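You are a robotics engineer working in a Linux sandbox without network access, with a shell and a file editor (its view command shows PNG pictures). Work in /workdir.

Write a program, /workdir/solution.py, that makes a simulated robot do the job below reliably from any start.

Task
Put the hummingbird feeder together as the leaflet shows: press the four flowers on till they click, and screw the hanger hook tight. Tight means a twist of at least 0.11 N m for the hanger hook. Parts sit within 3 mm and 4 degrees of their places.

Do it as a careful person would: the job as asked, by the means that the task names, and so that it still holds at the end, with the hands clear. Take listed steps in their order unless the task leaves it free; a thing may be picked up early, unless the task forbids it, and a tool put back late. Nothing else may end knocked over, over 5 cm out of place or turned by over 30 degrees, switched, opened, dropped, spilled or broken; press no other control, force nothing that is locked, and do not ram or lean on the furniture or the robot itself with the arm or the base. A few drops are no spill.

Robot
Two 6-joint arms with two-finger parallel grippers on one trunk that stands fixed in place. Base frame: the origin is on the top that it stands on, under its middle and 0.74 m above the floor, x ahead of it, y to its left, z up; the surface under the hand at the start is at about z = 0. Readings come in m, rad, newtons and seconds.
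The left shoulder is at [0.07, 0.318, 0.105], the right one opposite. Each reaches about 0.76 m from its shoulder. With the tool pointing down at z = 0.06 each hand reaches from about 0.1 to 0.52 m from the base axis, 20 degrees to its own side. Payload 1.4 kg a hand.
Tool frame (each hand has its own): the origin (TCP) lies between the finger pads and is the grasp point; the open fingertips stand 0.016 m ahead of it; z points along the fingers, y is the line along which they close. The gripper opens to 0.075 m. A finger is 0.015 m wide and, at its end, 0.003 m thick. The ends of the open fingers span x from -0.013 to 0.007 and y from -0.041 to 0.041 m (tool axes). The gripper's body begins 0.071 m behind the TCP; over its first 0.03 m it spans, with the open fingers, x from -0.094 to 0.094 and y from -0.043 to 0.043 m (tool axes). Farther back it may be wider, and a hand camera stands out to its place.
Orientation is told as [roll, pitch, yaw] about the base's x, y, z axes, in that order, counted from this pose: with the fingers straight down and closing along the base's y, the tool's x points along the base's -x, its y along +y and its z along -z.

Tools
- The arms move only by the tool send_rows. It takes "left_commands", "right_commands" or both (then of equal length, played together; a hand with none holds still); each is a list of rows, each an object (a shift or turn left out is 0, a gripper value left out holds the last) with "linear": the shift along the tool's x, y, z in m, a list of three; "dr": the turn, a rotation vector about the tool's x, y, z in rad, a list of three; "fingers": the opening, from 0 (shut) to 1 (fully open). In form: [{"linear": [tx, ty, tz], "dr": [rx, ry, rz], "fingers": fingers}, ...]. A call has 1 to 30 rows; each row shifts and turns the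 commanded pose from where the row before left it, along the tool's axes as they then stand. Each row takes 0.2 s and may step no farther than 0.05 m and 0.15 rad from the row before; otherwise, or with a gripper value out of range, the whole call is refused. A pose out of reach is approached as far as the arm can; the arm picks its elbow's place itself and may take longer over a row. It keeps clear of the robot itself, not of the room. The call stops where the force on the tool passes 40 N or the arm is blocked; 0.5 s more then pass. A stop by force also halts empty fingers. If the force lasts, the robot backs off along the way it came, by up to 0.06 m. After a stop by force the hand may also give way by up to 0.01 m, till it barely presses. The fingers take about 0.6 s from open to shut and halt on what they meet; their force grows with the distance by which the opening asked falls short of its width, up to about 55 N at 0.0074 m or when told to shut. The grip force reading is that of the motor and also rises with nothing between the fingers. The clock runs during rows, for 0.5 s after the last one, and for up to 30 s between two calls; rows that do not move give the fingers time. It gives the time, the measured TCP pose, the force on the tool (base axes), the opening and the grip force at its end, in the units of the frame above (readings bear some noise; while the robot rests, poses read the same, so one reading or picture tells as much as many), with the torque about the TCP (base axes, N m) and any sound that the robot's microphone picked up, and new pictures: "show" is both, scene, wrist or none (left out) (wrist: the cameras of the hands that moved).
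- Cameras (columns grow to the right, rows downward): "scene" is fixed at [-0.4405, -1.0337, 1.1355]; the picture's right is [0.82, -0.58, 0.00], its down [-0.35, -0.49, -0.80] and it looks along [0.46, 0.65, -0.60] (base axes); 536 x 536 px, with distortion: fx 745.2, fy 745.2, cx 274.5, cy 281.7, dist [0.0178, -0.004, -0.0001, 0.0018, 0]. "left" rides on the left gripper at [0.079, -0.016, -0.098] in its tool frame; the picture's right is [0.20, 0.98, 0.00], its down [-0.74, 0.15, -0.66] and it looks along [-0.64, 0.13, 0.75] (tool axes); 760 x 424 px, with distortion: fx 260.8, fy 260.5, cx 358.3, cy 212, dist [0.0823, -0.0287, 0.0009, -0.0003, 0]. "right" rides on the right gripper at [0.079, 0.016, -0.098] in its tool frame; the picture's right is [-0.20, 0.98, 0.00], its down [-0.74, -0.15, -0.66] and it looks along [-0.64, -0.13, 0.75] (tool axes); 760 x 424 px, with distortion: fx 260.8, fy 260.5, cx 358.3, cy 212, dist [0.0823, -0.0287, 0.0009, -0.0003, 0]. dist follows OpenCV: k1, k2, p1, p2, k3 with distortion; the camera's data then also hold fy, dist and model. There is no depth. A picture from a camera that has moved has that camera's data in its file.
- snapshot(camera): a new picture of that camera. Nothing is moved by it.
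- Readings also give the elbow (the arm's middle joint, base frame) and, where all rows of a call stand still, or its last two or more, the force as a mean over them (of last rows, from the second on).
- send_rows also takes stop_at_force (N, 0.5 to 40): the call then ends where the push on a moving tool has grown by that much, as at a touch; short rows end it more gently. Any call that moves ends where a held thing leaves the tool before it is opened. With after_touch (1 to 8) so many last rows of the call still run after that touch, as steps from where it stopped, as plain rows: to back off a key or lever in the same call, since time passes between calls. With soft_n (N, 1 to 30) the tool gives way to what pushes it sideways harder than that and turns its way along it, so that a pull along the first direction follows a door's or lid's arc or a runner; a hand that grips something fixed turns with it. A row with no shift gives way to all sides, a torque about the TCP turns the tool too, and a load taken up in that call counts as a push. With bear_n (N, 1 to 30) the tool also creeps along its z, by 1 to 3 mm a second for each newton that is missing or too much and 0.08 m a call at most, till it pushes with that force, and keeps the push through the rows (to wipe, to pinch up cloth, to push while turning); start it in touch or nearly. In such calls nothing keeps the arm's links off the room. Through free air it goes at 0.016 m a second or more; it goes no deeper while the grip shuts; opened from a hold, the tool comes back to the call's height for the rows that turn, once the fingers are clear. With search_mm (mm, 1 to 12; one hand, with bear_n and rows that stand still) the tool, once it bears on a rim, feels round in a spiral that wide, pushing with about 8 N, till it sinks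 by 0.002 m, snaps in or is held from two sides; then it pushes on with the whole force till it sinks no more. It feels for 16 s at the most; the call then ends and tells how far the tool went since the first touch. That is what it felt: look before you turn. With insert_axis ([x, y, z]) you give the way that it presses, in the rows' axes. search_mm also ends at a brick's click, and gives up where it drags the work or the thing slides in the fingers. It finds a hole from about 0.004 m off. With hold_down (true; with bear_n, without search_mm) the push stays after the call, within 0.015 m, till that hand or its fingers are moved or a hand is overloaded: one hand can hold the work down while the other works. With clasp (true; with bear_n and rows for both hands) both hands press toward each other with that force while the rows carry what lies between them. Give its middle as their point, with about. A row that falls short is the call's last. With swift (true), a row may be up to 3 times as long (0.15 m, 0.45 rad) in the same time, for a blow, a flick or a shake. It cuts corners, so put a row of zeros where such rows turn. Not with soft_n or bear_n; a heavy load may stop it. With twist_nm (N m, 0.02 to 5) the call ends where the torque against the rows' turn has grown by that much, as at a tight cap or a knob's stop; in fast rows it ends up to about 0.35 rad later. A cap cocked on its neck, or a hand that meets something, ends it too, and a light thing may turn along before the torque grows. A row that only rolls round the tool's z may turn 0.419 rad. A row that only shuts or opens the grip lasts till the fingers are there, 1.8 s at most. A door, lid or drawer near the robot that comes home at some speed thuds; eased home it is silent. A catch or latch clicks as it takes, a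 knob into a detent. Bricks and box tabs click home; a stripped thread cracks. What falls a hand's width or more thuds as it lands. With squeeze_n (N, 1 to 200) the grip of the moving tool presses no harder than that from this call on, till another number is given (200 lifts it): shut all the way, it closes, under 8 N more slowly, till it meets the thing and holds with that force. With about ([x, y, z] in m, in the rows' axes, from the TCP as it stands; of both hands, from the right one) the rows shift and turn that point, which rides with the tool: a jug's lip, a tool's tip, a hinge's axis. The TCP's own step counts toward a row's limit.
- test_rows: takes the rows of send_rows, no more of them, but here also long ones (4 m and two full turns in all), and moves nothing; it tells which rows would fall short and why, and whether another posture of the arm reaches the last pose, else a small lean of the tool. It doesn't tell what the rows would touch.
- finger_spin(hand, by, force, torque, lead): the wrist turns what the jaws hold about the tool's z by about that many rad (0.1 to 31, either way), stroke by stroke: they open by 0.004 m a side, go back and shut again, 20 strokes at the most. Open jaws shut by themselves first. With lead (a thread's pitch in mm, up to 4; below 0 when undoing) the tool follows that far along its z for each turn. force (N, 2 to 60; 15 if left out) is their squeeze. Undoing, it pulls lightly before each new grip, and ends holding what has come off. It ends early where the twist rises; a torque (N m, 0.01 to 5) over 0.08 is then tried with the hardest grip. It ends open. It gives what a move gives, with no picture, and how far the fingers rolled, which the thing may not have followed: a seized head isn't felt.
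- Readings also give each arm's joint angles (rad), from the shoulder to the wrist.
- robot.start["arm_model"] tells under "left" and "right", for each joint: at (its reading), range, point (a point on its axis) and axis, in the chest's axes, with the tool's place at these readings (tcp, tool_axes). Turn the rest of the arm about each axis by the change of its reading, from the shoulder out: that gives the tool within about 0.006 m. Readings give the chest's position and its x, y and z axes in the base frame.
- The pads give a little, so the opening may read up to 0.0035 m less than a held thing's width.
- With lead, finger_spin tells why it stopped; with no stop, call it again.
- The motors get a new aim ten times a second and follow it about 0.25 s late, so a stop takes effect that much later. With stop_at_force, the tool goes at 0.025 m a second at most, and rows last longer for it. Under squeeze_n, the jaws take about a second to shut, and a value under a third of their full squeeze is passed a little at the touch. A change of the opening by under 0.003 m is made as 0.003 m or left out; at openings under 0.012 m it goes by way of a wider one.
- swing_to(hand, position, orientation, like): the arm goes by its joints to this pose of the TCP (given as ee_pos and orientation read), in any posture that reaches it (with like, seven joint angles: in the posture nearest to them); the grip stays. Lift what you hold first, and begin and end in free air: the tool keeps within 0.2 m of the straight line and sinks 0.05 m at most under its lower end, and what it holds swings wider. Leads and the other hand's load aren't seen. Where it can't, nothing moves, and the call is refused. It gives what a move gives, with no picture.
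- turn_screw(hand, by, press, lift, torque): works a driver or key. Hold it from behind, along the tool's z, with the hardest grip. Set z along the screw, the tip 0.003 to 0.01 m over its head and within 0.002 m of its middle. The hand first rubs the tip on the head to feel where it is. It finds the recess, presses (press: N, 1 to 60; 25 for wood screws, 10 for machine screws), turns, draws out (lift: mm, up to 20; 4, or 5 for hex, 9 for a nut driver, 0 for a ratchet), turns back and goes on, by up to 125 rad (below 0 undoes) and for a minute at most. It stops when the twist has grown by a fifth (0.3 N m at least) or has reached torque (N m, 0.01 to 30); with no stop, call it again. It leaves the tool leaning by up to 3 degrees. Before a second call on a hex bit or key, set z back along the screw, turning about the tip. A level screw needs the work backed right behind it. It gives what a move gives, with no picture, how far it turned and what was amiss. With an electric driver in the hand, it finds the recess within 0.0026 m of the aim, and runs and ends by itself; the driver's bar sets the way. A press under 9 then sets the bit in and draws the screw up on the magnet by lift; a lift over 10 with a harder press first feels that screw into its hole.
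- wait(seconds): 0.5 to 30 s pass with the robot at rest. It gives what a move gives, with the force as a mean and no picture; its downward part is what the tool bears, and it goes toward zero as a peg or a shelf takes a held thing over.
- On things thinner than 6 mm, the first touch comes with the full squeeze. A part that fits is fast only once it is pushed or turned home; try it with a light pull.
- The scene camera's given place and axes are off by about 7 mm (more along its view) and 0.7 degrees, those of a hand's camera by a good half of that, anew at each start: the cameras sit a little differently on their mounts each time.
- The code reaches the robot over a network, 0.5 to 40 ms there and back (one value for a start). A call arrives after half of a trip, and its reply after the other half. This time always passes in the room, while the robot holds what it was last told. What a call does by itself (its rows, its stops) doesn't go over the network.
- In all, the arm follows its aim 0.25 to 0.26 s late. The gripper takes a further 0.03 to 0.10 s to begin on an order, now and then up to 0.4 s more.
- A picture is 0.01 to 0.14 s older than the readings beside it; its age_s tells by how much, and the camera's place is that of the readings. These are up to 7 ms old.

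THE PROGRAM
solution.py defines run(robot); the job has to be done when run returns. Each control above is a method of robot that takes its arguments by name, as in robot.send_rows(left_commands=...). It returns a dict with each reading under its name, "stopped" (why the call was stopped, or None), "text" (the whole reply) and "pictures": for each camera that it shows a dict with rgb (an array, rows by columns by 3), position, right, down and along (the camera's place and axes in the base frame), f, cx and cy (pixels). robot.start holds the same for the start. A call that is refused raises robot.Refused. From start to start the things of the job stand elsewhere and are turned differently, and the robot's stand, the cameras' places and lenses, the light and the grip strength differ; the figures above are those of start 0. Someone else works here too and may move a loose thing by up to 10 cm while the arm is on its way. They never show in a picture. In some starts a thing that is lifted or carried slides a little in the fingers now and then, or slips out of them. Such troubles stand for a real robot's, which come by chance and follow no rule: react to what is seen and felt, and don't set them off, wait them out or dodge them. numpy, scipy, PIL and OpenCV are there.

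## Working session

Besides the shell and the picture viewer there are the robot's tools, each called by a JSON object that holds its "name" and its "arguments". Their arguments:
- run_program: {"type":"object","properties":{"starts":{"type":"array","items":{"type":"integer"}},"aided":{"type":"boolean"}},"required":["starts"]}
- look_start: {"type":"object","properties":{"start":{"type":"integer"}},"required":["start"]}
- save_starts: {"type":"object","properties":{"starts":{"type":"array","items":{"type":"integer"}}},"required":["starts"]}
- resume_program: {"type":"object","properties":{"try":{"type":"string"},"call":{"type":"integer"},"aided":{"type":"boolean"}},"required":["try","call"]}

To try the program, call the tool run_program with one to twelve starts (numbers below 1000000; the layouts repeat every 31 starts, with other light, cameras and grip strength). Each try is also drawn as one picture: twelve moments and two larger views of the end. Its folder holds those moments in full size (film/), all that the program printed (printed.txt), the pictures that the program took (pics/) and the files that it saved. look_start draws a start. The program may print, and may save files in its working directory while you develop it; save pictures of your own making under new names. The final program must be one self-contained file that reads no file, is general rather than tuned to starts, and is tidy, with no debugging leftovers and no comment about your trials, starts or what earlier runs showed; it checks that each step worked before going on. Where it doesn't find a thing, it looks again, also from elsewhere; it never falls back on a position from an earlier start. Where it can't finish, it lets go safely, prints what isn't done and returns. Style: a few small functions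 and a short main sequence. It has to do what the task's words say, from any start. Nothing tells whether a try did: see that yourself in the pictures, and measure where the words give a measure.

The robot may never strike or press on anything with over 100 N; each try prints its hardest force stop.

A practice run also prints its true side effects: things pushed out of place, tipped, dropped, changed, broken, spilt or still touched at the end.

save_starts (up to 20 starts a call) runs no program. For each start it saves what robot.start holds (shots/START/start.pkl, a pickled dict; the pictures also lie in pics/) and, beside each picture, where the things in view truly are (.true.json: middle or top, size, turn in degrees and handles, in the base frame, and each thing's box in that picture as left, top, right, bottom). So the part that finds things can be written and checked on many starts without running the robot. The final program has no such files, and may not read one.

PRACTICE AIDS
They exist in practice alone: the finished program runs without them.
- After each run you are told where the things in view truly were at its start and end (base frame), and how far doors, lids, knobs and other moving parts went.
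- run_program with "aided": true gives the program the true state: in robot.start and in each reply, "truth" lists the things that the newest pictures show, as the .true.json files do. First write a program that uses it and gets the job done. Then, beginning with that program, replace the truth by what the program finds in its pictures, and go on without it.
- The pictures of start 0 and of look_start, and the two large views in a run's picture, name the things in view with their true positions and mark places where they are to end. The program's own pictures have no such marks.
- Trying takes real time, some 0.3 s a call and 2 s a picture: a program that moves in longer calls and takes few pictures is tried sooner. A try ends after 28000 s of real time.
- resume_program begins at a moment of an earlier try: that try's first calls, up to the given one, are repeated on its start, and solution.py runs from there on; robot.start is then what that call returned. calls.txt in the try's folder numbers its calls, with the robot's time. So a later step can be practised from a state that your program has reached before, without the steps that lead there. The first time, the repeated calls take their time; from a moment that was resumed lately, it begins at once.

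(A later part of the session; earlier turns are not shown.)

```bash
cd /workdir; cat src/c_view.py src/e_scene.py
```

```text
# ---------------------------------------------------------------- pictures

SWELL = .5      # pixels by which blur may move an outline


@dataclass
class Fit:
    frame: np.ndarray           # the pose in the camera's frame
    share: float                # how much of the outline lies on edges
    information: np.ndarray     # what the picture alone tells of the pose
    pull: np.ndarray            # how hard it pulls the pose away from the guess


def sample(image, pixels):
    """Values at pixel places given as rows x columns x 2; NaN outside the picture."""
    return cv2.remap(image, pixels.astype(np.float32), None, cv2.INTER_LINEAR,
                     borderMode=cv2.BORDER_CONSTANT, borderValue=(np.nan,) * 4)


def grown(mask, pixels):
    return cv2.dilate(mask, np.ones((2 * pixels + 1,) * 2, np.uint8))


class Picture:
    """A hand camera's picture, to which shapes can be fitted."""

    def __init__(self, data):
        self.data, self.lens = data, data['dist']
        self.focus, self.centre = np.array([data['f'], data['fy']]), np.array([data['cx'], data['cy']])

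    @property
    @lru_cache(2)
    def maps(self):
        """The smoothed picture, and how much each pixel has of each part's colour."""
        rgb = cv2.GaussianBlur(self.data['rgb'].astype(np.float32), (0, 0), .7)
        log = np.log(cv2.GaussianBlur(rgb, (0, 0), .7) + 12)
        red, blue = log[..., 0] - log[..., 1], log[..., 2] - log[..., 1]
        return dict(rgb=rgb, red=np.minimum(red + .8 * blue, .45), green=np.minimum(-2 * red, .2),
                    yellow=np.minimum(-blue, .8), pale=np.minimum(2 * (blue - red), 0), dark=-log[..., 0])

    def project(self, points):
        """Pixels of points given in the camera's frame."""
        flat = points[..., :2] / np.maximum(points[..., 2:], 1e-3)
        x, y = flat[..., 0], flat[..., 1]
        r2 = np.minimum(x * x + y * y, 3)
        k1, k2, p1, p2 = self.lens[:4]
        skew = np.stack([2 * p1 * x * y + p2 * (r2 + 2 * x * x), p1 * (r2 + 2 * y * y) + 2 * p2 * x * y], -1)
        return (flat * (1 + k1 * r2 + k2 * r2 * r2)[..., None] + skew) * self.focus + self.centre

    def paint(self, pieces, frame):
        """The mask of convex pieces that stand at a pose in the camera's frame, and their edges."""
        mask, edges, first = np.zeros(self.data['rgb'].shape[:2], np.uint8), [np.zeros((0, 2), int)], 0
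        points = apply(frame, np.concatenate(pieces))
        pixels = self.project(points).astype(np.float32)
        for piece in pieces:
            ahead = first + np.flatnonzero(points[first:first + len(piece), 2] > .01)
            first += len(piece)
            if len(ahead) > 2:
                hull = ahead[cv2.convexHull(pixels[ahead], returnPoints=False)[:, 0]]
                cv2.fillConvexPoly(mask, np.round(pixels[hull] * 16).astype(np.int32), 1, 8, 4)
                edges.append(np.array([hull, hull[np.arange(1 - len(hull), 1)]]).T)
        return mask.astype(np.float32), np.concatenate(edges), pixels

    def outline(self, pieces, frame, hidden):
        """Points along the visible outline of the pieces, their pixels and outward normals, and the mask."""
        mask, edges, pixels = self.paint(pieces, frame)
        along = pixels[edges[:, 1]] - pixels[edges[:, 0]]
        length = np.clip(norm(along, axis=1), 1e-6, 500)
        ends = np.r_[0, np.cumsum(length)]
        at = np.arange(1, ends[-1], 2 + ends[-1] / 5000)
        k = np.searchsorted(ends, at) - 1
        share = ((at - ends[k]) / length[k])[:, None]
        corners = np.concatenate(pieces)
        points = corners[edges[k, 0]] * (1 - share) + corners[edges[k, 1]] * share
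        pixels, normals = self.project(apply(frame, points)), along[k, ::-1] * [1, -1] / length[k, None]
        if not len(k):
            return points, pixels, normals, mask
        outside = sample(mask + hidden, pixels[:, None] + np.array([[1.7], [3]]) * normals[:, None])
        seen = (outside < .5).all(1) & (sample(hidden, pixels[:, None])[:, 0] < .5)
        self.dev = edges[k][seen], share[seen]  # DEV
        return points[seen], pixels[seen], normals[seen], mask

    def edges(self, colour, pixels, normals, reach):
        """How far along each normal the colour ends; NaN where it does not end within reach."""
        steps = np.arange(-reach - 1.5, reach + 1.6, .5)
        lines = pixels[:, None] + steps[:, None] * normals[:, None]
        beside = normals[:, None, ::-1] * [1, -1]
        level = sum(sample(self.maps[colour], lines + side * beside) for side in (-1, 0, 1)) / 3
        fall = np.maximum(np.nan_to_num(level[:, :-4] - level[:, 4:]), 0)
        found = fall.max(1) > .06
        fall = np.sqrt(fall) * np.exp(-(steps[2:-2] / max(reach, 4)) ** 2 / 3)
        if reach <= 2:
            rgb = np.nan_to_num(sum(sample(self.maps['rgb'], lines + side * beside) for side in (-1, 0, 1)))
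            level = (rgb * (rgb[:, :1] - rgb[:, -1:])).sum(2)
            fall = fall * (level[:, :-4] - level[:, 4:])
        k = fall[:, 1:-1].argmax(1) + 1
        before, peak, after = (fall[np.arange(len(k)), k + i] for i in (-1, 0, 1))
        fine = np.clip((before - after) / np.minimum(before - 2 * peak + after, -1e-9), -2, 2) / 4
        return np.where(found, steps[2:-2][k] + fine, np.nan)

    def spot(self, rim, reach):
        """The shift in pixels that brings a hole's rim onto a dark spot; NaN if there is none."""
        steps = np.linspace(-reach, reach, 21)
        shifts = np.stack(np.meshgrid(steps, steps), -1).reshape(-1, 1, 2)
        spokes = rim - rim.mean(0)
        margin = spokes * (.2 + 1 / norm(spokes, axis=1, keepdims=True))
        inner, outer = (sample(self.maps['dark'], rim + shifts + side * margin) for side in (-1, 1))
        score = np.nan_to_num((inner - outer).mean(1) + (inner.min(1) - outer.max(1)))
        return shifts[score.argmax(), 0] if score.max() > .15 else np.full(2, np.nan)

    def match(self, shape, frame, hidden, reach):
        """How far the picture's features lie from a shape's, and how a step of its pose moves them.

        The slope's last two columns are for blur, which swells the outline, and for an error in size.
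        """
        rows = [np.zeros((0, 9))]
        for hole in shape.holes:
            rim = self.project(apply(frame, hole))
            if (sample(hidden, rim[None]) < .5).all() and np.ptp(rim, axis=0).max() > 3:
                found = np.c_[[hole.mean(0)] * 2, np.eye(2), self.spot(rim, reach), [rim.mean(0)] * 2, [0, 0]]
                rows.append(np.tile(found, (8, 1)))
        for colour, pieces in shape.layers:
            points, pixels, normals, mask = self.outline(pieces, frame, hidden)
            hidden = hidden + grown(mask, 2)
            if len(points):
                off = self.edges(colour, pixels, normals, reach)
                rows.append(np.c_[points, normals, off, pixels, np.ones(len(off))])
        rows = np.concatenate(rows)
        self.dev_rows = rows  # DEV
        arms = rows[:, :3] @ frame[:3, :3].T
        nudged = self.project((arms + frame[:3, 3])[:, None] + 1e-5 * np.eye(3))
        slope = ((nudged - rows[:, None, 6:8]) * rows[:, None, 3:5]).sum(2) / 1e-5
        return rows[:, 5], np.c_[slope, np.cross(arms, slope), rows[:, 8], (arms * slope).sum(1)]

    def fit(self, shape, guess, doubt, hidden, reaches, start=None):
        """Fit a shape's pose in the camera's frame; doubt is the covariance of the guess."""
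        frame = guess if start is None else start
        prior = block_diag(inv(doubt), SWELL ** -2, shape.vague ** -2)
        for reach in reaches:
            off, slope = self.match(shape, frame, hidden, reach)
            total, found = len(off), np.isfinite(off)
            if found.sum() < 12:
                return Fit(guess, 0, np.zeros((6, 6)), np.zeros(6))
            off, slope, step, drift = off[found], slope[found], np.zeros(8), np.r_[gap(guess, frame), 0, 0]
            for scale in reach * np.array([1, .6, .4, .3, .25, .25]):
                weight = 1 / (1 + ((off - slope @ step) / scale) ** 2) / (scale ** 2 * (2 + total / 40))
                told = slope.T @ (weight[:, None] * slope)
                step = np.linalg.solve(told + prior, slope.T @ (weight * off) - prior @ drift)
            frame = moved(frame, step[:6])
        self.dev_swell = step[6]  # DEV
        share = (np.abs(off - slope @ step) < 1).sum() / max(total, 25)
        told = told[:6, :6] - told[:6, 6:] @ inv((told + prior)[6:, 6:]) @ told[6:, :6]
        return Fit(frame, share, told, inv(doubt) @ gap(guess, frame))


# ---------------------------------------------------------------- finding things

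CELL = .004
GRID = np.stack(np.meshgrid(np.arange(-.2, .9, CELL), np.arange(-.9, .9, CELL), [0], indexing='ij'), -1)[:, :, 0]


def spread(frame, shifts, turns):
    """The covariance of a pose that may be shifted along and turned about a frame's axes."""
    axes = np.kron(np.eye(2), frame[:3, :3])
    return axes @ np.diag(np.r_[shifts, turns] ** 2) @ axes.T


def on_table(shape, shift, height):
    """The covariance of the pose of a part that lies on the table."""
    if shape is HOOK:
        return spread(np.eye(4), (shift, shift, height + .003), [.1] * 3)
    return spread(np.eye(4), (shift, shift, height), [3 * height] * 3)


def on_grid(plan, points):
    return sample(plan, (points - GRID[0, 0])[..., 1::-1] / CELL)


def distance(mask):
    """How far each cell of a mask lies from the nearest cell outside it."""
    return CELL * cv2.distanceTransform(np.uint8(mask), cv2.DIST_L2, 5)


def annulus_mean(plan, inner, outer):
    """Each cell's mean over a ring round it; NaN where less than half of that ring is seen."""
    steps = np.arange(-int(outer / CELL), int(outer / CELL) + 1) * CELL
    radius = np.hypot(steps, steps[:, None])
    kernel = np.float32((radius >= inner) & (radius <= outer))
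    total, seen = (cv2.filter2D(np.float32(x), -1, kernel / kernel.sum(), borderType=cv2.BORDER_CONSTANT)
                   for x in (np.nan_to_num(plan), np.isfinite(plan)))
    return total / np.where(seen > .55, seen, np.nan)


def lying(plan, nut):
    """The hook's pose, from the place of its nut and the way in which the plan shows a thin line."""
    def ridge(angle):
        line = nut[:3, 3] + np.arange(.016, .064, CELL)[:, None] * heading(angle)
        middle, left, right = on_grid(plan, line + np.array([0, -.008, .008])[:, None, None] * heading(angle + rad(90)))
        return np.clip(np.nan_to_num(middle - np.maximum(left, right)), -.1, .1).mean()

    angle = max(rad(np.arange(0, 360, 3)), key=ridge)
    axes = np.c_[heading(angle + rad(90)), UP, heading(angle)]
    return pose(nut[:3, 3] + .013 * UP - .016 * heading(angle), axes) if ridge(angle) > .02 else None


class Sighting:
    """A shape's pose as one picture showed it; it moves along as the arm's errors are learnt."""

    def __init__(self, view, fit, quality):
        self.arm, self.joints, self.lead = view.arm, view.joints, view.lead
        self.frame, self.share, self.quality, self.range = fit.frame, fit.share, quality, norm(fit.frame[:3, 3])
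        axes, doubt = np.kron(np.eye(2), view.eye[:3, :3]), inv(fit.information + 30 * np.eye(6))
        self.doubt, self.rest = axes @ doubt @ axes.T, axes @ doubt @ fit.pull

    def pose(self, change=0):
        return self.arm.model(self.joints, self.lead, change)[0] @ self.arm.mount @ self.frame

    @cached_property
    def slope(self):
        now = self.pose()
        return np.transpose([gap(now, self.pose(change)) for change in 1e-4 * np.eye(len(ERRORS))]) / 1e-4


class View(Picture):
    """A picture together with the posture of the arm that took it."""

    def __init__(self, arm, data=None):
        super().__init__(data or arm.picture())
        self.arm, self.opening, self.hidden = arm, arm.opening, arm.screen()
        self.joints, self.lead = arm.joints, arm.aim - arm.joints

    @property
    def eye(self):
        return self.arm.model(self.joints, self.lead)[0] @ self.arm.mount

    def plan(self, image, height):
        """An image as seen from above on a level plane; NaN where it is hidden or seen too flatly."""
        eye, pixels = self.eye, np.full(GRID.shape[:2] + (2,), -9.)
        near = norm(GRID[..., :2] - eye[:2, 3], axis=2) < 2.2 * (eye[2, 3] - height)
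        points = apply(inv(eye), GRID[near] + height * UP)
        pixels[near] = np.where(points[:, 2:] > .02, self.project(points), -9)
        return sample(np.where(self.hidden, np.nan, image), pixels)

    def search(self, shape, height=.003):
        """Sightings of all that looks like this shape lying on the table."""
        colour, contrast, inner, outer, levels = shape.sign
        plans = [self.plan(self.maps[colour], level) for level in levels]
        score = np.nan_to_num(np.min([annulus_mean(plan, inner, outer)
                                      - annulus_mean(plan, outer + .006, 1.2 * outer + .015) for plan in plans], 0))
        peaks = (score > .25 * contrast) & (score == grown(score, int(max(outer, .015) / CELL)))
        guesses = [pose(GRID[x, y]) for x, y in np.argwhere(peaks)[np.argsort(-score[peaks])[:12]]]
        if shape is HOOK:
            guesses = [lying(plans[0], guess) for guess in guesses]
        return [self.locate(shape, guess, on_table(shape, .012, height)) for guess in guesses if guess is not None]

    def locate(self, shape, guess, doubt, turns=None):
        """The best fit of a shape near a pose; doubt is that pose's covariance, its own turn aside."""
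        eye = self.eye
        frame, axes = inv(eye) @ guess, np.kron(np.eye(2), eye[:3, :3])
        reach = np.clip(1.3 * self.focus[0] * doubt.diagonal()[:3].max() ** .5 / norm(frame[:3, 3]), 5, 30)
        doubt = axes.T @ doubt @ axes + spread(frame, (0, 0, 0), (0, 0, .3))
        fit = self.fit(shape, frame, doubt, self.hidden, np.geomspace(reach, 4, int(reach / 5) + 2))
        if fit.share > .25:
            spins = [spun(rad(angle)) for angle in turns or shape.turns]
            fits = [self.fit(shape, frame @ spin, doubt, self.hidden, (5, 3), fit.frame @ spin) for spin in spins]
            best = np.argmax([fit.share for fit in fits])
            fit = self.fit(shape, frame @ spins[best], doubt, self.hidden, (3, 2, 2), fits[best].frame)
        return Sighting(self, fit, fit.share * np.clip(self.contrast(shape, fit.frame), 0, 1))

    def contrast(self, shape, frame):
        """How far a shape's colour stands out from what is round it; 1 is as far as it should."""
        colour, usual = shape.sign[:2]
        mask = self.paint(dict(shape.layers)[colour], frame)[0]
        inside, outside = (self.maps[colour][part > self.hidden] for part in (mask, grown(mask, 6) - grown(mask, 2)))
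        return (np.percentile(inside, 35) - np.median(outside)) / usual if min(len(inside), len(outside)) > 15 else 0


def find_mount(views):
    """Where the camera sits on the hand, from the open fingers in the mean of some pictures."""
    picture = Picture({**views[0].data, 'rgb': np.mean([view.data['rgb'] for view in views], 0)})
    frame, lever = inv(MOUNTS[views[0].arm.hand]), np.eye(6)
    lever[:3, 3:] = np.cross(np.eye(3), frame[:3, 3]).T
    doubt = lever @ spread(np.eye(4), (.003, .003, .006), [.005] * 3) @ lever.T
    fingers = Shape('fingers', [('dark', jaws(views[0].opening))])
    fits = [picture.fit(fingers, frame, doubt, picture.paint([PALM], frame)[0],
                        (16, 12, 8, 5, 3, 2, 2), raised(frame, depth)) for depth in (-.007, 0, .007)]
    return inv(max(fits, key=lambda fit: fit.share).frame)


def calibrate(arms, tracks):
    """Fit the arms' errors so that the sightings in each track agree and stand level on the table."""
    count = len(ERRORS)
    prior = np.r_[np.tile(ERRORS, len(arms)), np.ones(2 * len(tracks))] ** -2
    for _ in range(2):
        misses, slopes = [], []
        for k, track in enumerate(tracks):
            poses = [sighting.pose() for sighting in track]
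            middle = np.mean(poses, 0)[:3, 3] * [1, 1, 0]
            for sighting, found in zip(track, poses):
                slope, first = np.zeros((5, len(prior))), count * arms.index(sighting.arm)
                slope[:, first:first + count] = sighting.slope[:5]
                slope[[0, 1], count * len(arms) + 2 * k + np.arange(2)] = -1
                noise = np.diag(np.repeat([.0003 + .003 * sighting.range, .004], [3, 2]) ** 2)
                white = inv(np.linalg.cholesky(sighting.doubt[:5, :5] + noise))
                miss = np.r_[found[:3, 3] - middle, np.cross(UP, found[:3, 2])[:2]]
                misses.append(white @ (miss + sighting.rest[:5]))
                slopes.append(white @ slope)
        if not misses:
            return
        misses, slopes = np.array(misses), np.array(slopes)
        drift, weight = np.r_[np.ravel([arm.errors for arm in arms]), np.zeros(2 * len(tracks))], np.ones(len(misses))
        for scale in (30, 15, 8, 5, 3, 3, 3, 3):
            weighted = (slopes * weight[:, None, None]).reshape(-1, len(prior)).T
            step = -np.linalg.solve(weighted @ slopes.reshape(-1, len(prior)) + np.diag(prior),
                                    weighted @ misses.ravel() + prior * drift)
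            weight = 1 / (1 + ((misses + slopes @ step) ** 2).sum(1) / scale ** 2)
        for arm, change in zip(arms, step[:count * len(arms)].reshape(-1, count)):
            arm.errors = arm.errors + change
    return norm(misses + slopes @ step, axis=1)  # DEV


def group(sightings, within):
    """Sightings gathered by place, the best supported group first."""
    groups = []
    for sighting in sorted(sightings, key=lambda sighting: -sighting.quality / (sighting.range + 1)):
        place = sighting.pose()[:2, 3]
        near = [track for middle, track in groups if norm(middle - place) < within]
        if near:
            near[0].append(sighting)
        else:
            groups.append((place, [sighting]))
    return sorted((track for _, track in groups), key=support, reverse=True)


def support(track):
    return sum(sighting.quality ** 4 for sighting in track)


def find_clutter(views, taken):
    """Likely heights of all that is not plain table top; taken marks where the parts lie."""
    rough = []
    for view in views:
        red, green, blue = np.log(np.moveaxis(view.maps['rgb'], -1, 0) + 8)
        plans = [view.plan(image, 0) for image in (green, 3 * (red - green), 3 * (blue - green))]
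        rough.append(norm([plan - annulus_mean(plan, 0, .016) for plan in plans], axis=0))
    rough = np.ma.median(np.ma.masked_invalid(rough), 0).filled(.3)
    rough = cv2.GaussianBlur(np.minimum(rough, .3), (0, 0), 1)
    taken = distance(~taken) < .022
    plain = taken | (rough < np.median(rough[~taken & (distance(~taken) < .03)]) + .05)
    labels = cv2.connectedComponents(np.uint8(distance(plain) > .02))[1]
    free = plain & (distance(~np.isin(labels, labels[taken & (labels > 0)])) < .03)
    return np.minimum(.02 * ~free + 1.5 * distance(~free), .28).astype(np.float32)
```

```bash
cd /workdir; cat src/f_bench.py src/g_task.py
```

```text
# ---------------------------------------------------------------- the bench and all that is on it

SURVEY = ([[rad(turn), -.6, 1.7, 1.35, 1.35, 1.65] for turn in (-40, 0, 40, 80)]
          + [[rad(turn), -.6, 1.7, 1.35, 1.79, -1.65] for turn in (85, 45, 5, -35)])
KIT = (DISH, RING, COVER, FLOWER, FLOWER, FLOWER, FLOWER, MOAT, HOOK)
SPINS = np.array([spun(rad(angle)) for angle in range(0, 360, 15)])
HOVER, CLEAR = .05, .022
ROLL = np.array([-.044, 0, -.065])      # where the wrist's roll axis leaves the palm


@dataclass(eq=False)
class Part:
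    shape: Shape
    pose: np.ndarray
    track: list         # its sightings since it last moved


@dataclass
class Plan:
    cost: float
    arm: Arm = None
    pitch: float = 0
    grasp: np.ndarray = None    # the tool's pose where it takes the part
    release: np.ndarray = None  # and where it lets go of it


def pinch(place, yaw, pitch, tips):
    """The tool's pose with its pads at a place, leaning about the line along which they close."""
    axes = rot(yaw * UP) @ DOWN @ rot((0, -pitch, 0))
    height = tips + .008 * np.cos(pitch) + .0084 * abs(np.sin(pitch))
    return pose(np.r_[place[:2], height] - axes @ (-.002, 0, .008), axes)


def fork(top, yaw):
    """The tool's pose pointing down, with the middle of its palm, where it rolls, at a place."""
    axes = rot(yaw * UP) @ DOWN
    return pose(top - axes @ ROLL, axes)


def grasps(part, pitch):
    """Ways to take a part, in groups within which it sits alike in the hand."""
    frame, tips = part.pose, part.shape.grip[0]
    if part.shape is HOOK:
        place = apply(frame, .06 * UP)
        return [[pinch(place, bearing(side * frame[:, 2]), pitch, max(tips, place[2] - .011))] for side in (-1, 1)]
    if part.shape is STANDING:
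        return [[pinch(apply(frame, .09 * UP), bearing(side * frame[:, 0]), pitch, tips)] for side in (1, -1)]
    if part.shape is RING:
        gaps = bearing(frame[:, 0]) + rad(np.arange(22.5, 360, 45))
        return [[pinch(frame[:3, 3] + .0955 * heading(at), at + side, pitch, tips) for at in gaps]
                for side in rad((90, -90))]
    return [[pinch(frame[:3, 3], yaw, pitch, tips) for yaw in rad(range(0, 360, 15))]]


def raise_map(heights, pieces):
    for piece in pieces:
        corners = cv2.convexHull(np.int32((piece - GRID[0, 0])[:, 1::-1] / CELL * 16))
        heights = np.maximum(heights, cv2.fillConvexPoly(0 * heights, corners, float(piece[:, 2].max()), 8, 4))
    return heights


class Bench:
    """What is known of the table, the parts and the arms."""

    def __init__(self, robot):
        self.arms = [Arm(robot, 'left'), Arm(robot, 'right')]
        self.parts, self.tracks, self.fitted = [], [], []
        self.clutter = np.zeros(GRID.shape[:2], np.float32)

    def part(self, shape):
        return next(part for part in self.parts if part.shape is shape)

    @property
    def feeder(self):
        return self.parts[0]

    def survey(self):
        """Look all over the table with both hands, learn the arms' errors and find the parts."""
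        views = []
        for arm in self.arms:
            arm.relax()
            arm.follow([np.r_[arm.joints[0], REST[1:]]])
        for arm in self.arms:
            for posture in SURVEY:
                arm.follow([posture], 1.3)
                views.append(View(arm))
            arm.follow([REST], 1.3)
            arm.mount = find_mount(views[-len(SURVEY):])
            for view in views[-len(SURVEY):]:
                view.hidden = arm.screen()
        self.study(views)

    def make_way(self, arm):
        """Draw the other arm back."""
        for other in self.arms:
            if other is not arm and abs(other.joints - REST).max() > .2:
                self.travel(other, REST)

    def travel(self, arm, joints, load=(), **options):
        """Take an arm to a posture, with its hand and load passing over the feeder."""
        points = np.concatenate([hand(arm.opening), *(apply(arm.held, piece) for piece in load)])
        hang = max(-(points @ tool[2, :3]).min() for tool in arm.chain(np.array([arm.joints, joints]))[0])
        arm.travel(joints, max(piece[:, 2].max() for piece in self.feeder.shape.pieces) + CLEAR + hang, **options)

    def study(self, views):
        def groups(shape, height, within):
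            return group([seen for view in views for seen in view.search(shape, height) if seen.quality > .55], within)

        self.tracks = [track for shape in KIT[:3] for track in groups(shape, .015, .1)[:1]]
        calibrate(self.arms, self.tracks)
        found = list(zip(KIT, self.tracks))
        for shape in (FLOWER, MOAT, HOOK):
            tracks = [track for track in groups(shape, .003, .025) if shape is HOOK or support(track) > .5]
            found += [(shape, track) for track in tracks[:KIT.count(shape)]]
        self.tracks = [track for shape, track in found if shape is not HOOK]
        r = calibrate(self.arms, self.tracks)
        print('chi', np.median(r).round(2), r.max().round(1), [(s.name[-4:], round(float(support(t)), 1)) for s, t in found])  # DEV
        self.parts = [Part(shape, grounded(shape, track[0].pose()), track) for shape, track in found]
        taken = self.heights() > 0
        for part in self.parts:
            taken |= (norm(GRID - part.pose[:3, 3], axis=2) < part.shape.radius) & (part.shape is not HOOK)
        self.clutter = find_clutter(views, taken)
        self.table = cv2.fillConvexPoly(np.uint8(taken), cv2.convexHull(np.argwhere(taken)[:, ::-1]), 1) > 0

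    def heights(self, *skip):
        """How high things stand on each cell of the table."""
        robot = [lathe((60, 70)), lathe((40, 600))]
        robot += [lathe((55, 350)) + arm.base for arm in self.arms]
        parts = [apply(part.pose, piece) for part in self.parts if part not in skip for piece in part.shape.pieces]
        return raise_map(self.clutter, robot + parts)

    def effort(self, arm, tools, rise, opening, heights):
        """How hard it is for an arm to bring its tool straight down to each of these poses."""
        joints = arm.reach(np.array([tools, raised(tools, rise)]))
        points = hand(opening) @ tools[:, :3, :3].swapaxes(1, 2) + tools[:, None, :3, 3]
        crowding = sum(weight * np.maximum(np.nanmax(on_grid(grown(heights, cells), points) - points[..., 2], 1), 0)
                       for cells, weight in ((0, 60), (2, 20), (5, 5)))
        strain = (.02 / arm.margin(joints) + .03 * joints[..., 5] ** 2 + .1 * joints[..., 1] ** 2).max(0)
        return np.nan_to_num(crowding + strain + 1000 * np.maximum(.001 - points[..., 2].min(1), 0), nan=np.inf)

    def plan(self, part, goals, rise, toll=0, pitches=range(-20, 50, 10), lean=2):
        """The easiest way to take a part and to lower it by rise onto one of the goals, each with its toll."""
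        heights, opening, best = self.heights(part), part.shape.grip[2], Plan(np.inf)
        for arm in self.arms:
            for pitch in sorted(rad(pitches), key=abs):
                for tools in map(np.array, grasps(part, pitch)):
                    costs = self.effort(arm, tools, HOVER, opening, heights) + lean * pitch ** 2
                    grasp, cost = tools[costs.argmin()], costs.min()
                    if cost + np.min(toll) < best.cost:
                        releases = goals @ inv(part.pose) @ grasp
                        costs = cost + toll + self.effort(arm, releases, rise, opening, heights)
                        if costs.min() < best.cost:
                            best = Plan(costs.min(), arm, pitch, grasp, releases[costs.argmin()])
        return best

    def homes(self):
        """The arms that have the feeder within easy reach, or else the nearest one."""
        ranges = [norm(arm.base - self.feeder.pose[:3, 3]) for arm in self.arms]
        return [arm for arm, far in zip(self.arms, ranges) if far <= max(min(ranges), .345)]

    def plan_shift(self, part, stand=False):
        """The easiest way to move a part to a free place that suits an arm near the feeder."""
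        radius, bases = STANDING.radius if stand else part.shape.radius, [arm.base for arm in self.homes()]
        room = distance(self.heights(part) == 0)
        if part is not self.feeder:
            room = np.minimum(room, norm(GRID - self.feeder.pose[:3, 3], axis=2) - RING.radius)
        places, room = GRID[::7, ::7][self.table[::7, ::7]], room[::7, ::7][self.table[::7, ::7]]
        tolls = np.array([30 * (norm(places - base, axis=1) - .28) ** 2 for base in bases])
        tolls += .01 / np.maximum(room - radius - .01, 1e-6)
        cells = np.argsort(tolls.min(0))[:60]
        centred = np.eye(4) if stand else pose(-centre(part) * [1, 1, 0]) @ grounded(part.shape, part.pose)
        goals = np.concatenate([pose(place) @ SPINS @ centred for place in places[cells]])
        tolls = np.repeat(tolls[:, cells], len(SPINS), axis=1)
        if stand:
            return self.plan(part, goals, HOVER, tolls.min(0), (33,), 0)
        if part.shape is HOOK:
            outward = goals[:, :3, 3] - np.array(bases)[:, None]
            tolls += 3 * np.maximum((goals[:, :3, 2] * outward).sum(2) / norm(outward, axis=2) + .7, 0) ** 2
        return self.plan(part, goals, HOVER, tolls.min(0))

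    def vantages(self, arm, part, tool, load=()):
        """Postures near a tool pose, those first from which a part is seen best."""
        shifts = np.array([(x, y, z) for x in (-.04, 0, .04, .08) for y in (-.12, -.06, 0, .06, .12) for z in (0, .04)])
        tools = np.array([pose(rot((bearing(tool[:, 1]) - rad(90)) * UP) @ (shift * [-1, 1, 1])) @ tool for shift in shifts])
        eyes, clear = inv(tools @ arm.mount) @ part.pose, 1 - arm.screen(load)
        clear[:15], clear[-15:] = 0, 0
        costs = 1.5 * norm(shifts, axis=1) + .5 * self.effort(arm, tools, 0, .075, self.heights())
        for _, pieces in part.shape.layers:
            points = np.concatenate(pieces) @ eyes[:, :3, :3].swapaxes(1, 2) + eyes[:, None, :3, 3]
            costs -= np.nan_to_num(sample(clear, arm.camera.project(points))).mean(1) / len(part.shape.layers)
        print('   vantage', shifts[costs.argmin()], costs.min().round(2))  # DEV
        return arm.reach(tools[np.argsort(costs)[:min(3, np.isfinite(costs).sum())]])

    def note(self, part, view, seen):
        """Learn from a sighting of a part that lies on the table, and take it as the part's pose."""
        if part.shape is not HOOK:
            if not part.track or norm((seen.pose() - part.track[-1].pose())[:2, 3]) > .02:
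                part.track = []
                self.tracks.append(part.track)
            part.track.append(seen)
            calibrate(self.arms, self.tracks)
            seen = view.locate(part.shape, grounded(part.shape, seen.pose()), on_table(part.shape, .005, .002), (0,))
        part.pose = seen.pose()

    def spot(self, part, view, shift=.012):
        """Find a part in a view, where it was or, if it may have been shifted far, anywhere near."""
        turns = (0,) if part is self.feeder or shift < .01 else None
        seen = view.locate(part.shape, grounded(part.shape, part.pose), on_table(part.shape, shift, .004), turns)
        print('   spot', part.shape.name, round(seen.quality, 2), round(seen.share, 2), (1000 * (seen.pose() - part.pose)[:3, 3]).round(1))  # DEV
        keep(view, 'spot%.0f' % (100 * seen.quality))  # DEV
        if seen.quality < .6 and shift > .01:
            others = [other.pose[:2, 3] for other in self.parts if other.shape is part.shape and other is not part]
            found = [seen for seen in view.search(part.shape)
                     if all(norm(seen.pose()[:2, 3] - at) > .02 for at in others)]
            seen = max([seen, *found], key=lambda seen: seen.quality)
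        found = (seen.quality if shift > .01 else seen.share) > .6
        if found:
            self.note(part, view, seen)
        return found


def centre(part):
    return apply(part.pose, (part.shape is HOOK) * .055 * UP)


def grounded(shape, frame):
    """The nearest pose in which a part lies on the table."""
    if shape is HOOK:
        return raised(frame, np.clip(apply(frame, .019 * UP)[2], .0124, .023) - apply(frame, .019 * UP)[2])
    return pose(frame[:3, 3] * [1, 1, 0], rot(bearing(frame[:, 0]) * UP))


# ---------------------------------------------------------------- picking and placing

NUDGES = [.001 * max(k - 1, 0) ** .5 * heading(2.4 * k) for k in range(18)]


def nearest(poses, to):
    return min(poses, key=lambda frame: norm(gap(frame, to) * np.repeat([1, .1], 3)))


def holds(arm, part):
    width = part.shape.grip[1]
    return abs(arm.opening - width) < min(.005, .7 * width)


def check_hold(arm, part, view):
    """See how a part sits in the fingers, and hide it from further fits."""
    if not holds(arm, part):
        raise Trouble(f'the {part.shape.name} slipped')
    tool = arm.tool
    doubt = spread(tool, (.003, .002, .0015), (.03, .06, .03))
    seen = view.locate(part.shape, tool @ arm.held, doubt, None if part.shape is FLOWER else (0,))
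    print('   held', round(seen.share, 2), (1000 * gap(arm.held, arm.mount @ seen.frame)).round(1))  # DEV
    keep(view, 'held%.0f' % (100 * seen.share))  # DEV
    if seen.share > .4:
        arm.held = arm.mount @ seen.frame
    view.hidden = arm.screen(part.shape.pieces)


def look(bench, arm, part, tool, load=None):
    """Find a part from near a tool pose, trying several vantages, and check the load on the way."""
    pieces = load.shape.pieces if load else ()
    for joints in filter(arm.allows, bench.vantages(arm, part, tool, pieces)):
        bench.travel(arm, joints, pieces, opening=None if load else .075)
        view = View(arm)
        if load:
            check_hold(arm, load, view)
        if bench.spot(part, view):
            return view
    raise Trouble(f'the {part.shape.name} is not where it was')


def lower(arm, tool, beyond=.004, step=.01, part=None, seat=None):
    """Lower the tool step by step onto a pose and a little beyond; returns how far over it it stops."""
    drift, start = np.zeros(3), gap(tool, arm.tool)[2]
    for height in np.linspace(start, -beyond, 2 + int(max(start + beyond, 0) / step))[1:]:
        arm.move(pose(height * UP - drift) @ tool, .3)
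        miss = gap(raised(tool, height), arm.tool)[:3]
        tell(arm, 'down %.0f' % (1000 * height), raised(tool, height), part, seat)  # DEV
        if miss[2] > .0055:
            break
        drift += miss * [.6, .6, 0]
    return height + miss[2]


def take(bench, part, planner):
    """Pick a part up as the planner says, after a close look at it; returns the plan."""
    for _ in range(12):
        plan = planner()
        if plan.arm is None:
            raise Trouble(f'the {part.shape.name} is out of reach')
        arm = plan.arm
        print(' take', part.shape.name, arm.hand, 'cost %.2f pitch %.0f' % (plan.cost, np.degrees(plan.pitch)), arm.reach(plan.grasp).round(2))  # DEV
        bench.make_way(arm)
        if not all(map(arm.allows, arm.reach(np.array([plan.grasp, plan.release])))):
            continue
        look(bench, arm, part, raised(plan.grasp, HOVER))
        grasp = nearest(np.concatenate(grasps(part, plan.pitch)), plan.grasp)
        if norm(gap(grasp, plan.grasp)[:3]) < .025:
            break
    else:
        raise Trouble(f'there is no way to take the {part.shape.name}')
    arm.move(raised(grasp, .04), opening=part.shape.grip[2])
    if lower(arm, grasp, 0, .017) > .006:
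        raise Trouble(f'the fingers met something by the {part.shape.name}')
    arm.grip(0)
    tell(arm, 'shut', grasp)  # DEV
    arm.held, part.track = inv(arm.tool) @ part.pose, []
    arm.move(raised(grasp, HOVER))
    if not holds(arm, part):
        raise Trouble(f'the fingers missed the {part.shape.name}')
    return plan


def let_go(arm, part, rise=HOVER):
    arm.grip(part.shape.grip[2])
    part.pose, arm.held = arm.tool @ arm.held, None
    arm.move(raised(arm.tool, rise))


def set_down(bench, part, plan):
    """Carry the held part to the place on the table that the plan names."""
    arm = plan.arm
    bench.travel(arm, arm.reach(raised(plan.release, HOVER)), part.shape.pieces)
    check_hold(arm, part, View(arm))
    lower(arm, grounded(part.shape, arm.tool @ arm.held) @ inv(arm.held), .003, .017, part)
    let_go(arm, part, HOVER + .05 * (part.shape is STANDING))
    part.pose = grounded(part.shape, part.pose)


def shift(bench, part):
    """Move a part to a better place on the table."""
    set_down(bench, part, take(bench, part, lambda: bench.plan_shift(part)))


def stand(bench, hook):
    """Stand the lying hook up on the table, so that it can be taken from above."""
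    plan = fetch(bench, hook, lambda: bench.plan_shift(hook, stand=True))
    hook.shape = STANDING
    set_down(bench, hook, plan)


def upright(frame, on):
    """The pose at the origin of another and along its z that is otherwise turned like this one."""
    return on @ spun(2 * np.arctan2(*Rotation.from_matrix(on[:3, :3].T @ frame[:3, :3]).as_quat()[2:]))


def press(arm, part=None, seat=None):
    """Press down ever harder; tells whether something clicked."""
    joints, aim, tool, clicked = arm.joints, arm.aim, arm.tool, False
    for force in (7, 12, 16, 20, 24, 28):
        clicked = 'snap' in arm.send(np.linspace(arm.aim, arm.strain(joints, force), 4)[1:], rest=2)
        tell(arm, 'press %d' % force, tool, part, seat)  # DEV
        if clicked or norm(gap(tool, arm.tool)[:3]) > .01 or norm(arm.reply[arm.hand + '_contact_force']) > 31:
            break
    arm.send(np.linspace(arm.aim, aim, 4)[1:])
    return clicked


def seats(bench, shape):
    """The free places for a part, in the feeder's frame."""
    if shape is not FLOWER:
        return [pose(shape.seat[0] * UP)]
    taken = [seat[:2, 3] for kind, seat in bench.fitted if kind is FLOWER]
    places = [np.r_[port[:, :2].mean(0), shape.seat[0]] for port in PORTS]
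    return [pose(place) for place in places if all(norm(place[:2] - at) > .02 for at in taken)]


def fetch(bench, part, planner):
    """Pick a part up as the planner says, after moving it nearer if need be."""
    for _ in range(3):
        cost = planner().cost
        if cost < 1 or cost < bench.plan_shift(part).cost + .6:
            break
        shift(bench, part)
    return take(bench, part, planner)


def sight(bench, arm, part):
    """Look at the held part over the feeder; returns where it is from the feeder's foot."""
    view = View(arm)
    check_hold(arm, part, view)
    bench.spot(bench.feeder, view, .004)
    return apply(inv(bench.feeder.pose), (arm.tool @ arm.held)[:3, 3])


def start_thread(bench, arm, hook):
    """If the held hook has gone over the rod's tip, give it a first turn; tells whether it is on."""
    offset = sight(bench, arm, hook)
    print('   offset', (1000 * offset).round(1))  # DEV
    if norm(offset[:2]) > .003:
        return False
    axis = pose((arm.tool @ arm.held)[:3, 3])
    tools = np.array([raised(axis @ spun(-angle) @ inv(axis) @ arm.tool, -.002) for angle in np.arange(1, 7) / 10])
    path = arm.reach(tools)
    arm.follow(path[arm.margin(path) > .1], .6)
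    offset = sight(bench, arm, hook)
    print('   offset', (1000 * offset).round(1))  # DEV
    tell(arm, 'turned', tools[-1], hook, np.zeros(3))  # DEV
    return norm(offset[:2]) < .0014


def offer(bench, part):
    """Fetch a part and lower it onto its seat; returns the arm, which still holds it, and the seat."""
    def planner():
        goals = np.concatenate([feeder.pose @ seat @ SPINS for seat in seats(bench, part.shape)])
        return bench.plan(part, goals, TIP + CLEAR - floor, lean=4)

    def goal(height):
        return upright(plan.release @ arm.held, feeder.pose @ raised(seat, height - floor)) @ inv(arm.held)

    feeder, (floor, entry) = bench.feeder, part.shape.seat
    plan = fetch(bench, part, planner)
    arm = plan.arm
    seat = min(seats(bench, part.shape), key=lambda seat: norm((feeder.pose @ seat - plan.release @ arm.held)[:3, 3]))
    for nudges in np.reshape(NUDGES, (3, -1, 3)):
        look(bench, arm, feeder, goal(TIP + CLEAR), part)
        arm.move(goal(TIP + CLEAR))
        for nudge in nudges:
            arm.move(pose(nudge) @ goal(entry + .014), .4)
            sight(bench, arm, part)
            height = lower(arm, pose(nudge) @ goal(floor), part=part, seat=seat[:3, 3])
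            if part.shape is STANDING:
                done = start_thread(bench, arm, part)
            else:
                done = height < .0055 and (part.shape is not FLOWER or press(arm, part, seat[:3, 3]))
            if done:
                return arm, seat
            if part.shape is FLOWER and height > .0055:
                arm.held = inv(arm.tool) @ raised(arm.tool @ arm.held, np.clip(entry - floor - height, -.003, .003))
            arm.move(raised(arm.tool, .008), .4)
        arm.move(goal(TIP + CLEAR), .4)
    raise Trouble(f'the {part.shape.name} does not go on')


def confirm(bench, arm, part, seat):
    feeder = bench.feeder
    feeder.track = []
    arm.grip(.075)
    view = View(arm)
    seen = view.locate(part.shape, upright(part.pose, feeder.pose @ seat), spread(np.eye(4), (.002, .002, .003), [.03] * 3), (0,))
    keep(view, 'placed')  # DEV
    place = seen.pose()
    print('   placed', round(seen.quality, 2), (1000 * (place - feeder.pose @ seat)[:3, 3]).round(1), 'tilt', np.degrees(place[:2, 2]).round(1))  # DEV
    frame = grounded(part.shape, place if part.shape in (RING, COVER) else feeder.pose)
    turn = spun(bearing(feeder.pose[:, 0]) - bearing(frame[:, 0]))
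    bench.fitted = [(shape, turn @ at) for shape, at in bench.fitted]
    bench.fitted.append((part.shape, seat @ spun(bearing(place[:, 0]) - bearing(frame[:, 0]))))
    bench.parts.remove(part)
    feeder.shape, feeder.pose = assembly(bench.fitted), frame
    bench.spot(feeder, view, .004)
    tell(arm, 'done', arm.tool, part, seat[:3, 3])  # DEV


def fit_on(bench, shape):
    part = min((part for part in bench.parts if part.shape is shape), key=lambda part: norm((part.pose - bench.feeder.pose)[:2, 3]))
    arm, seat = offer(bench, part)
    let_go(arm, part, max(HOVER, TIP + .01 - shape.seat[0]))
    confirm(bench, arm, part, seat)
```

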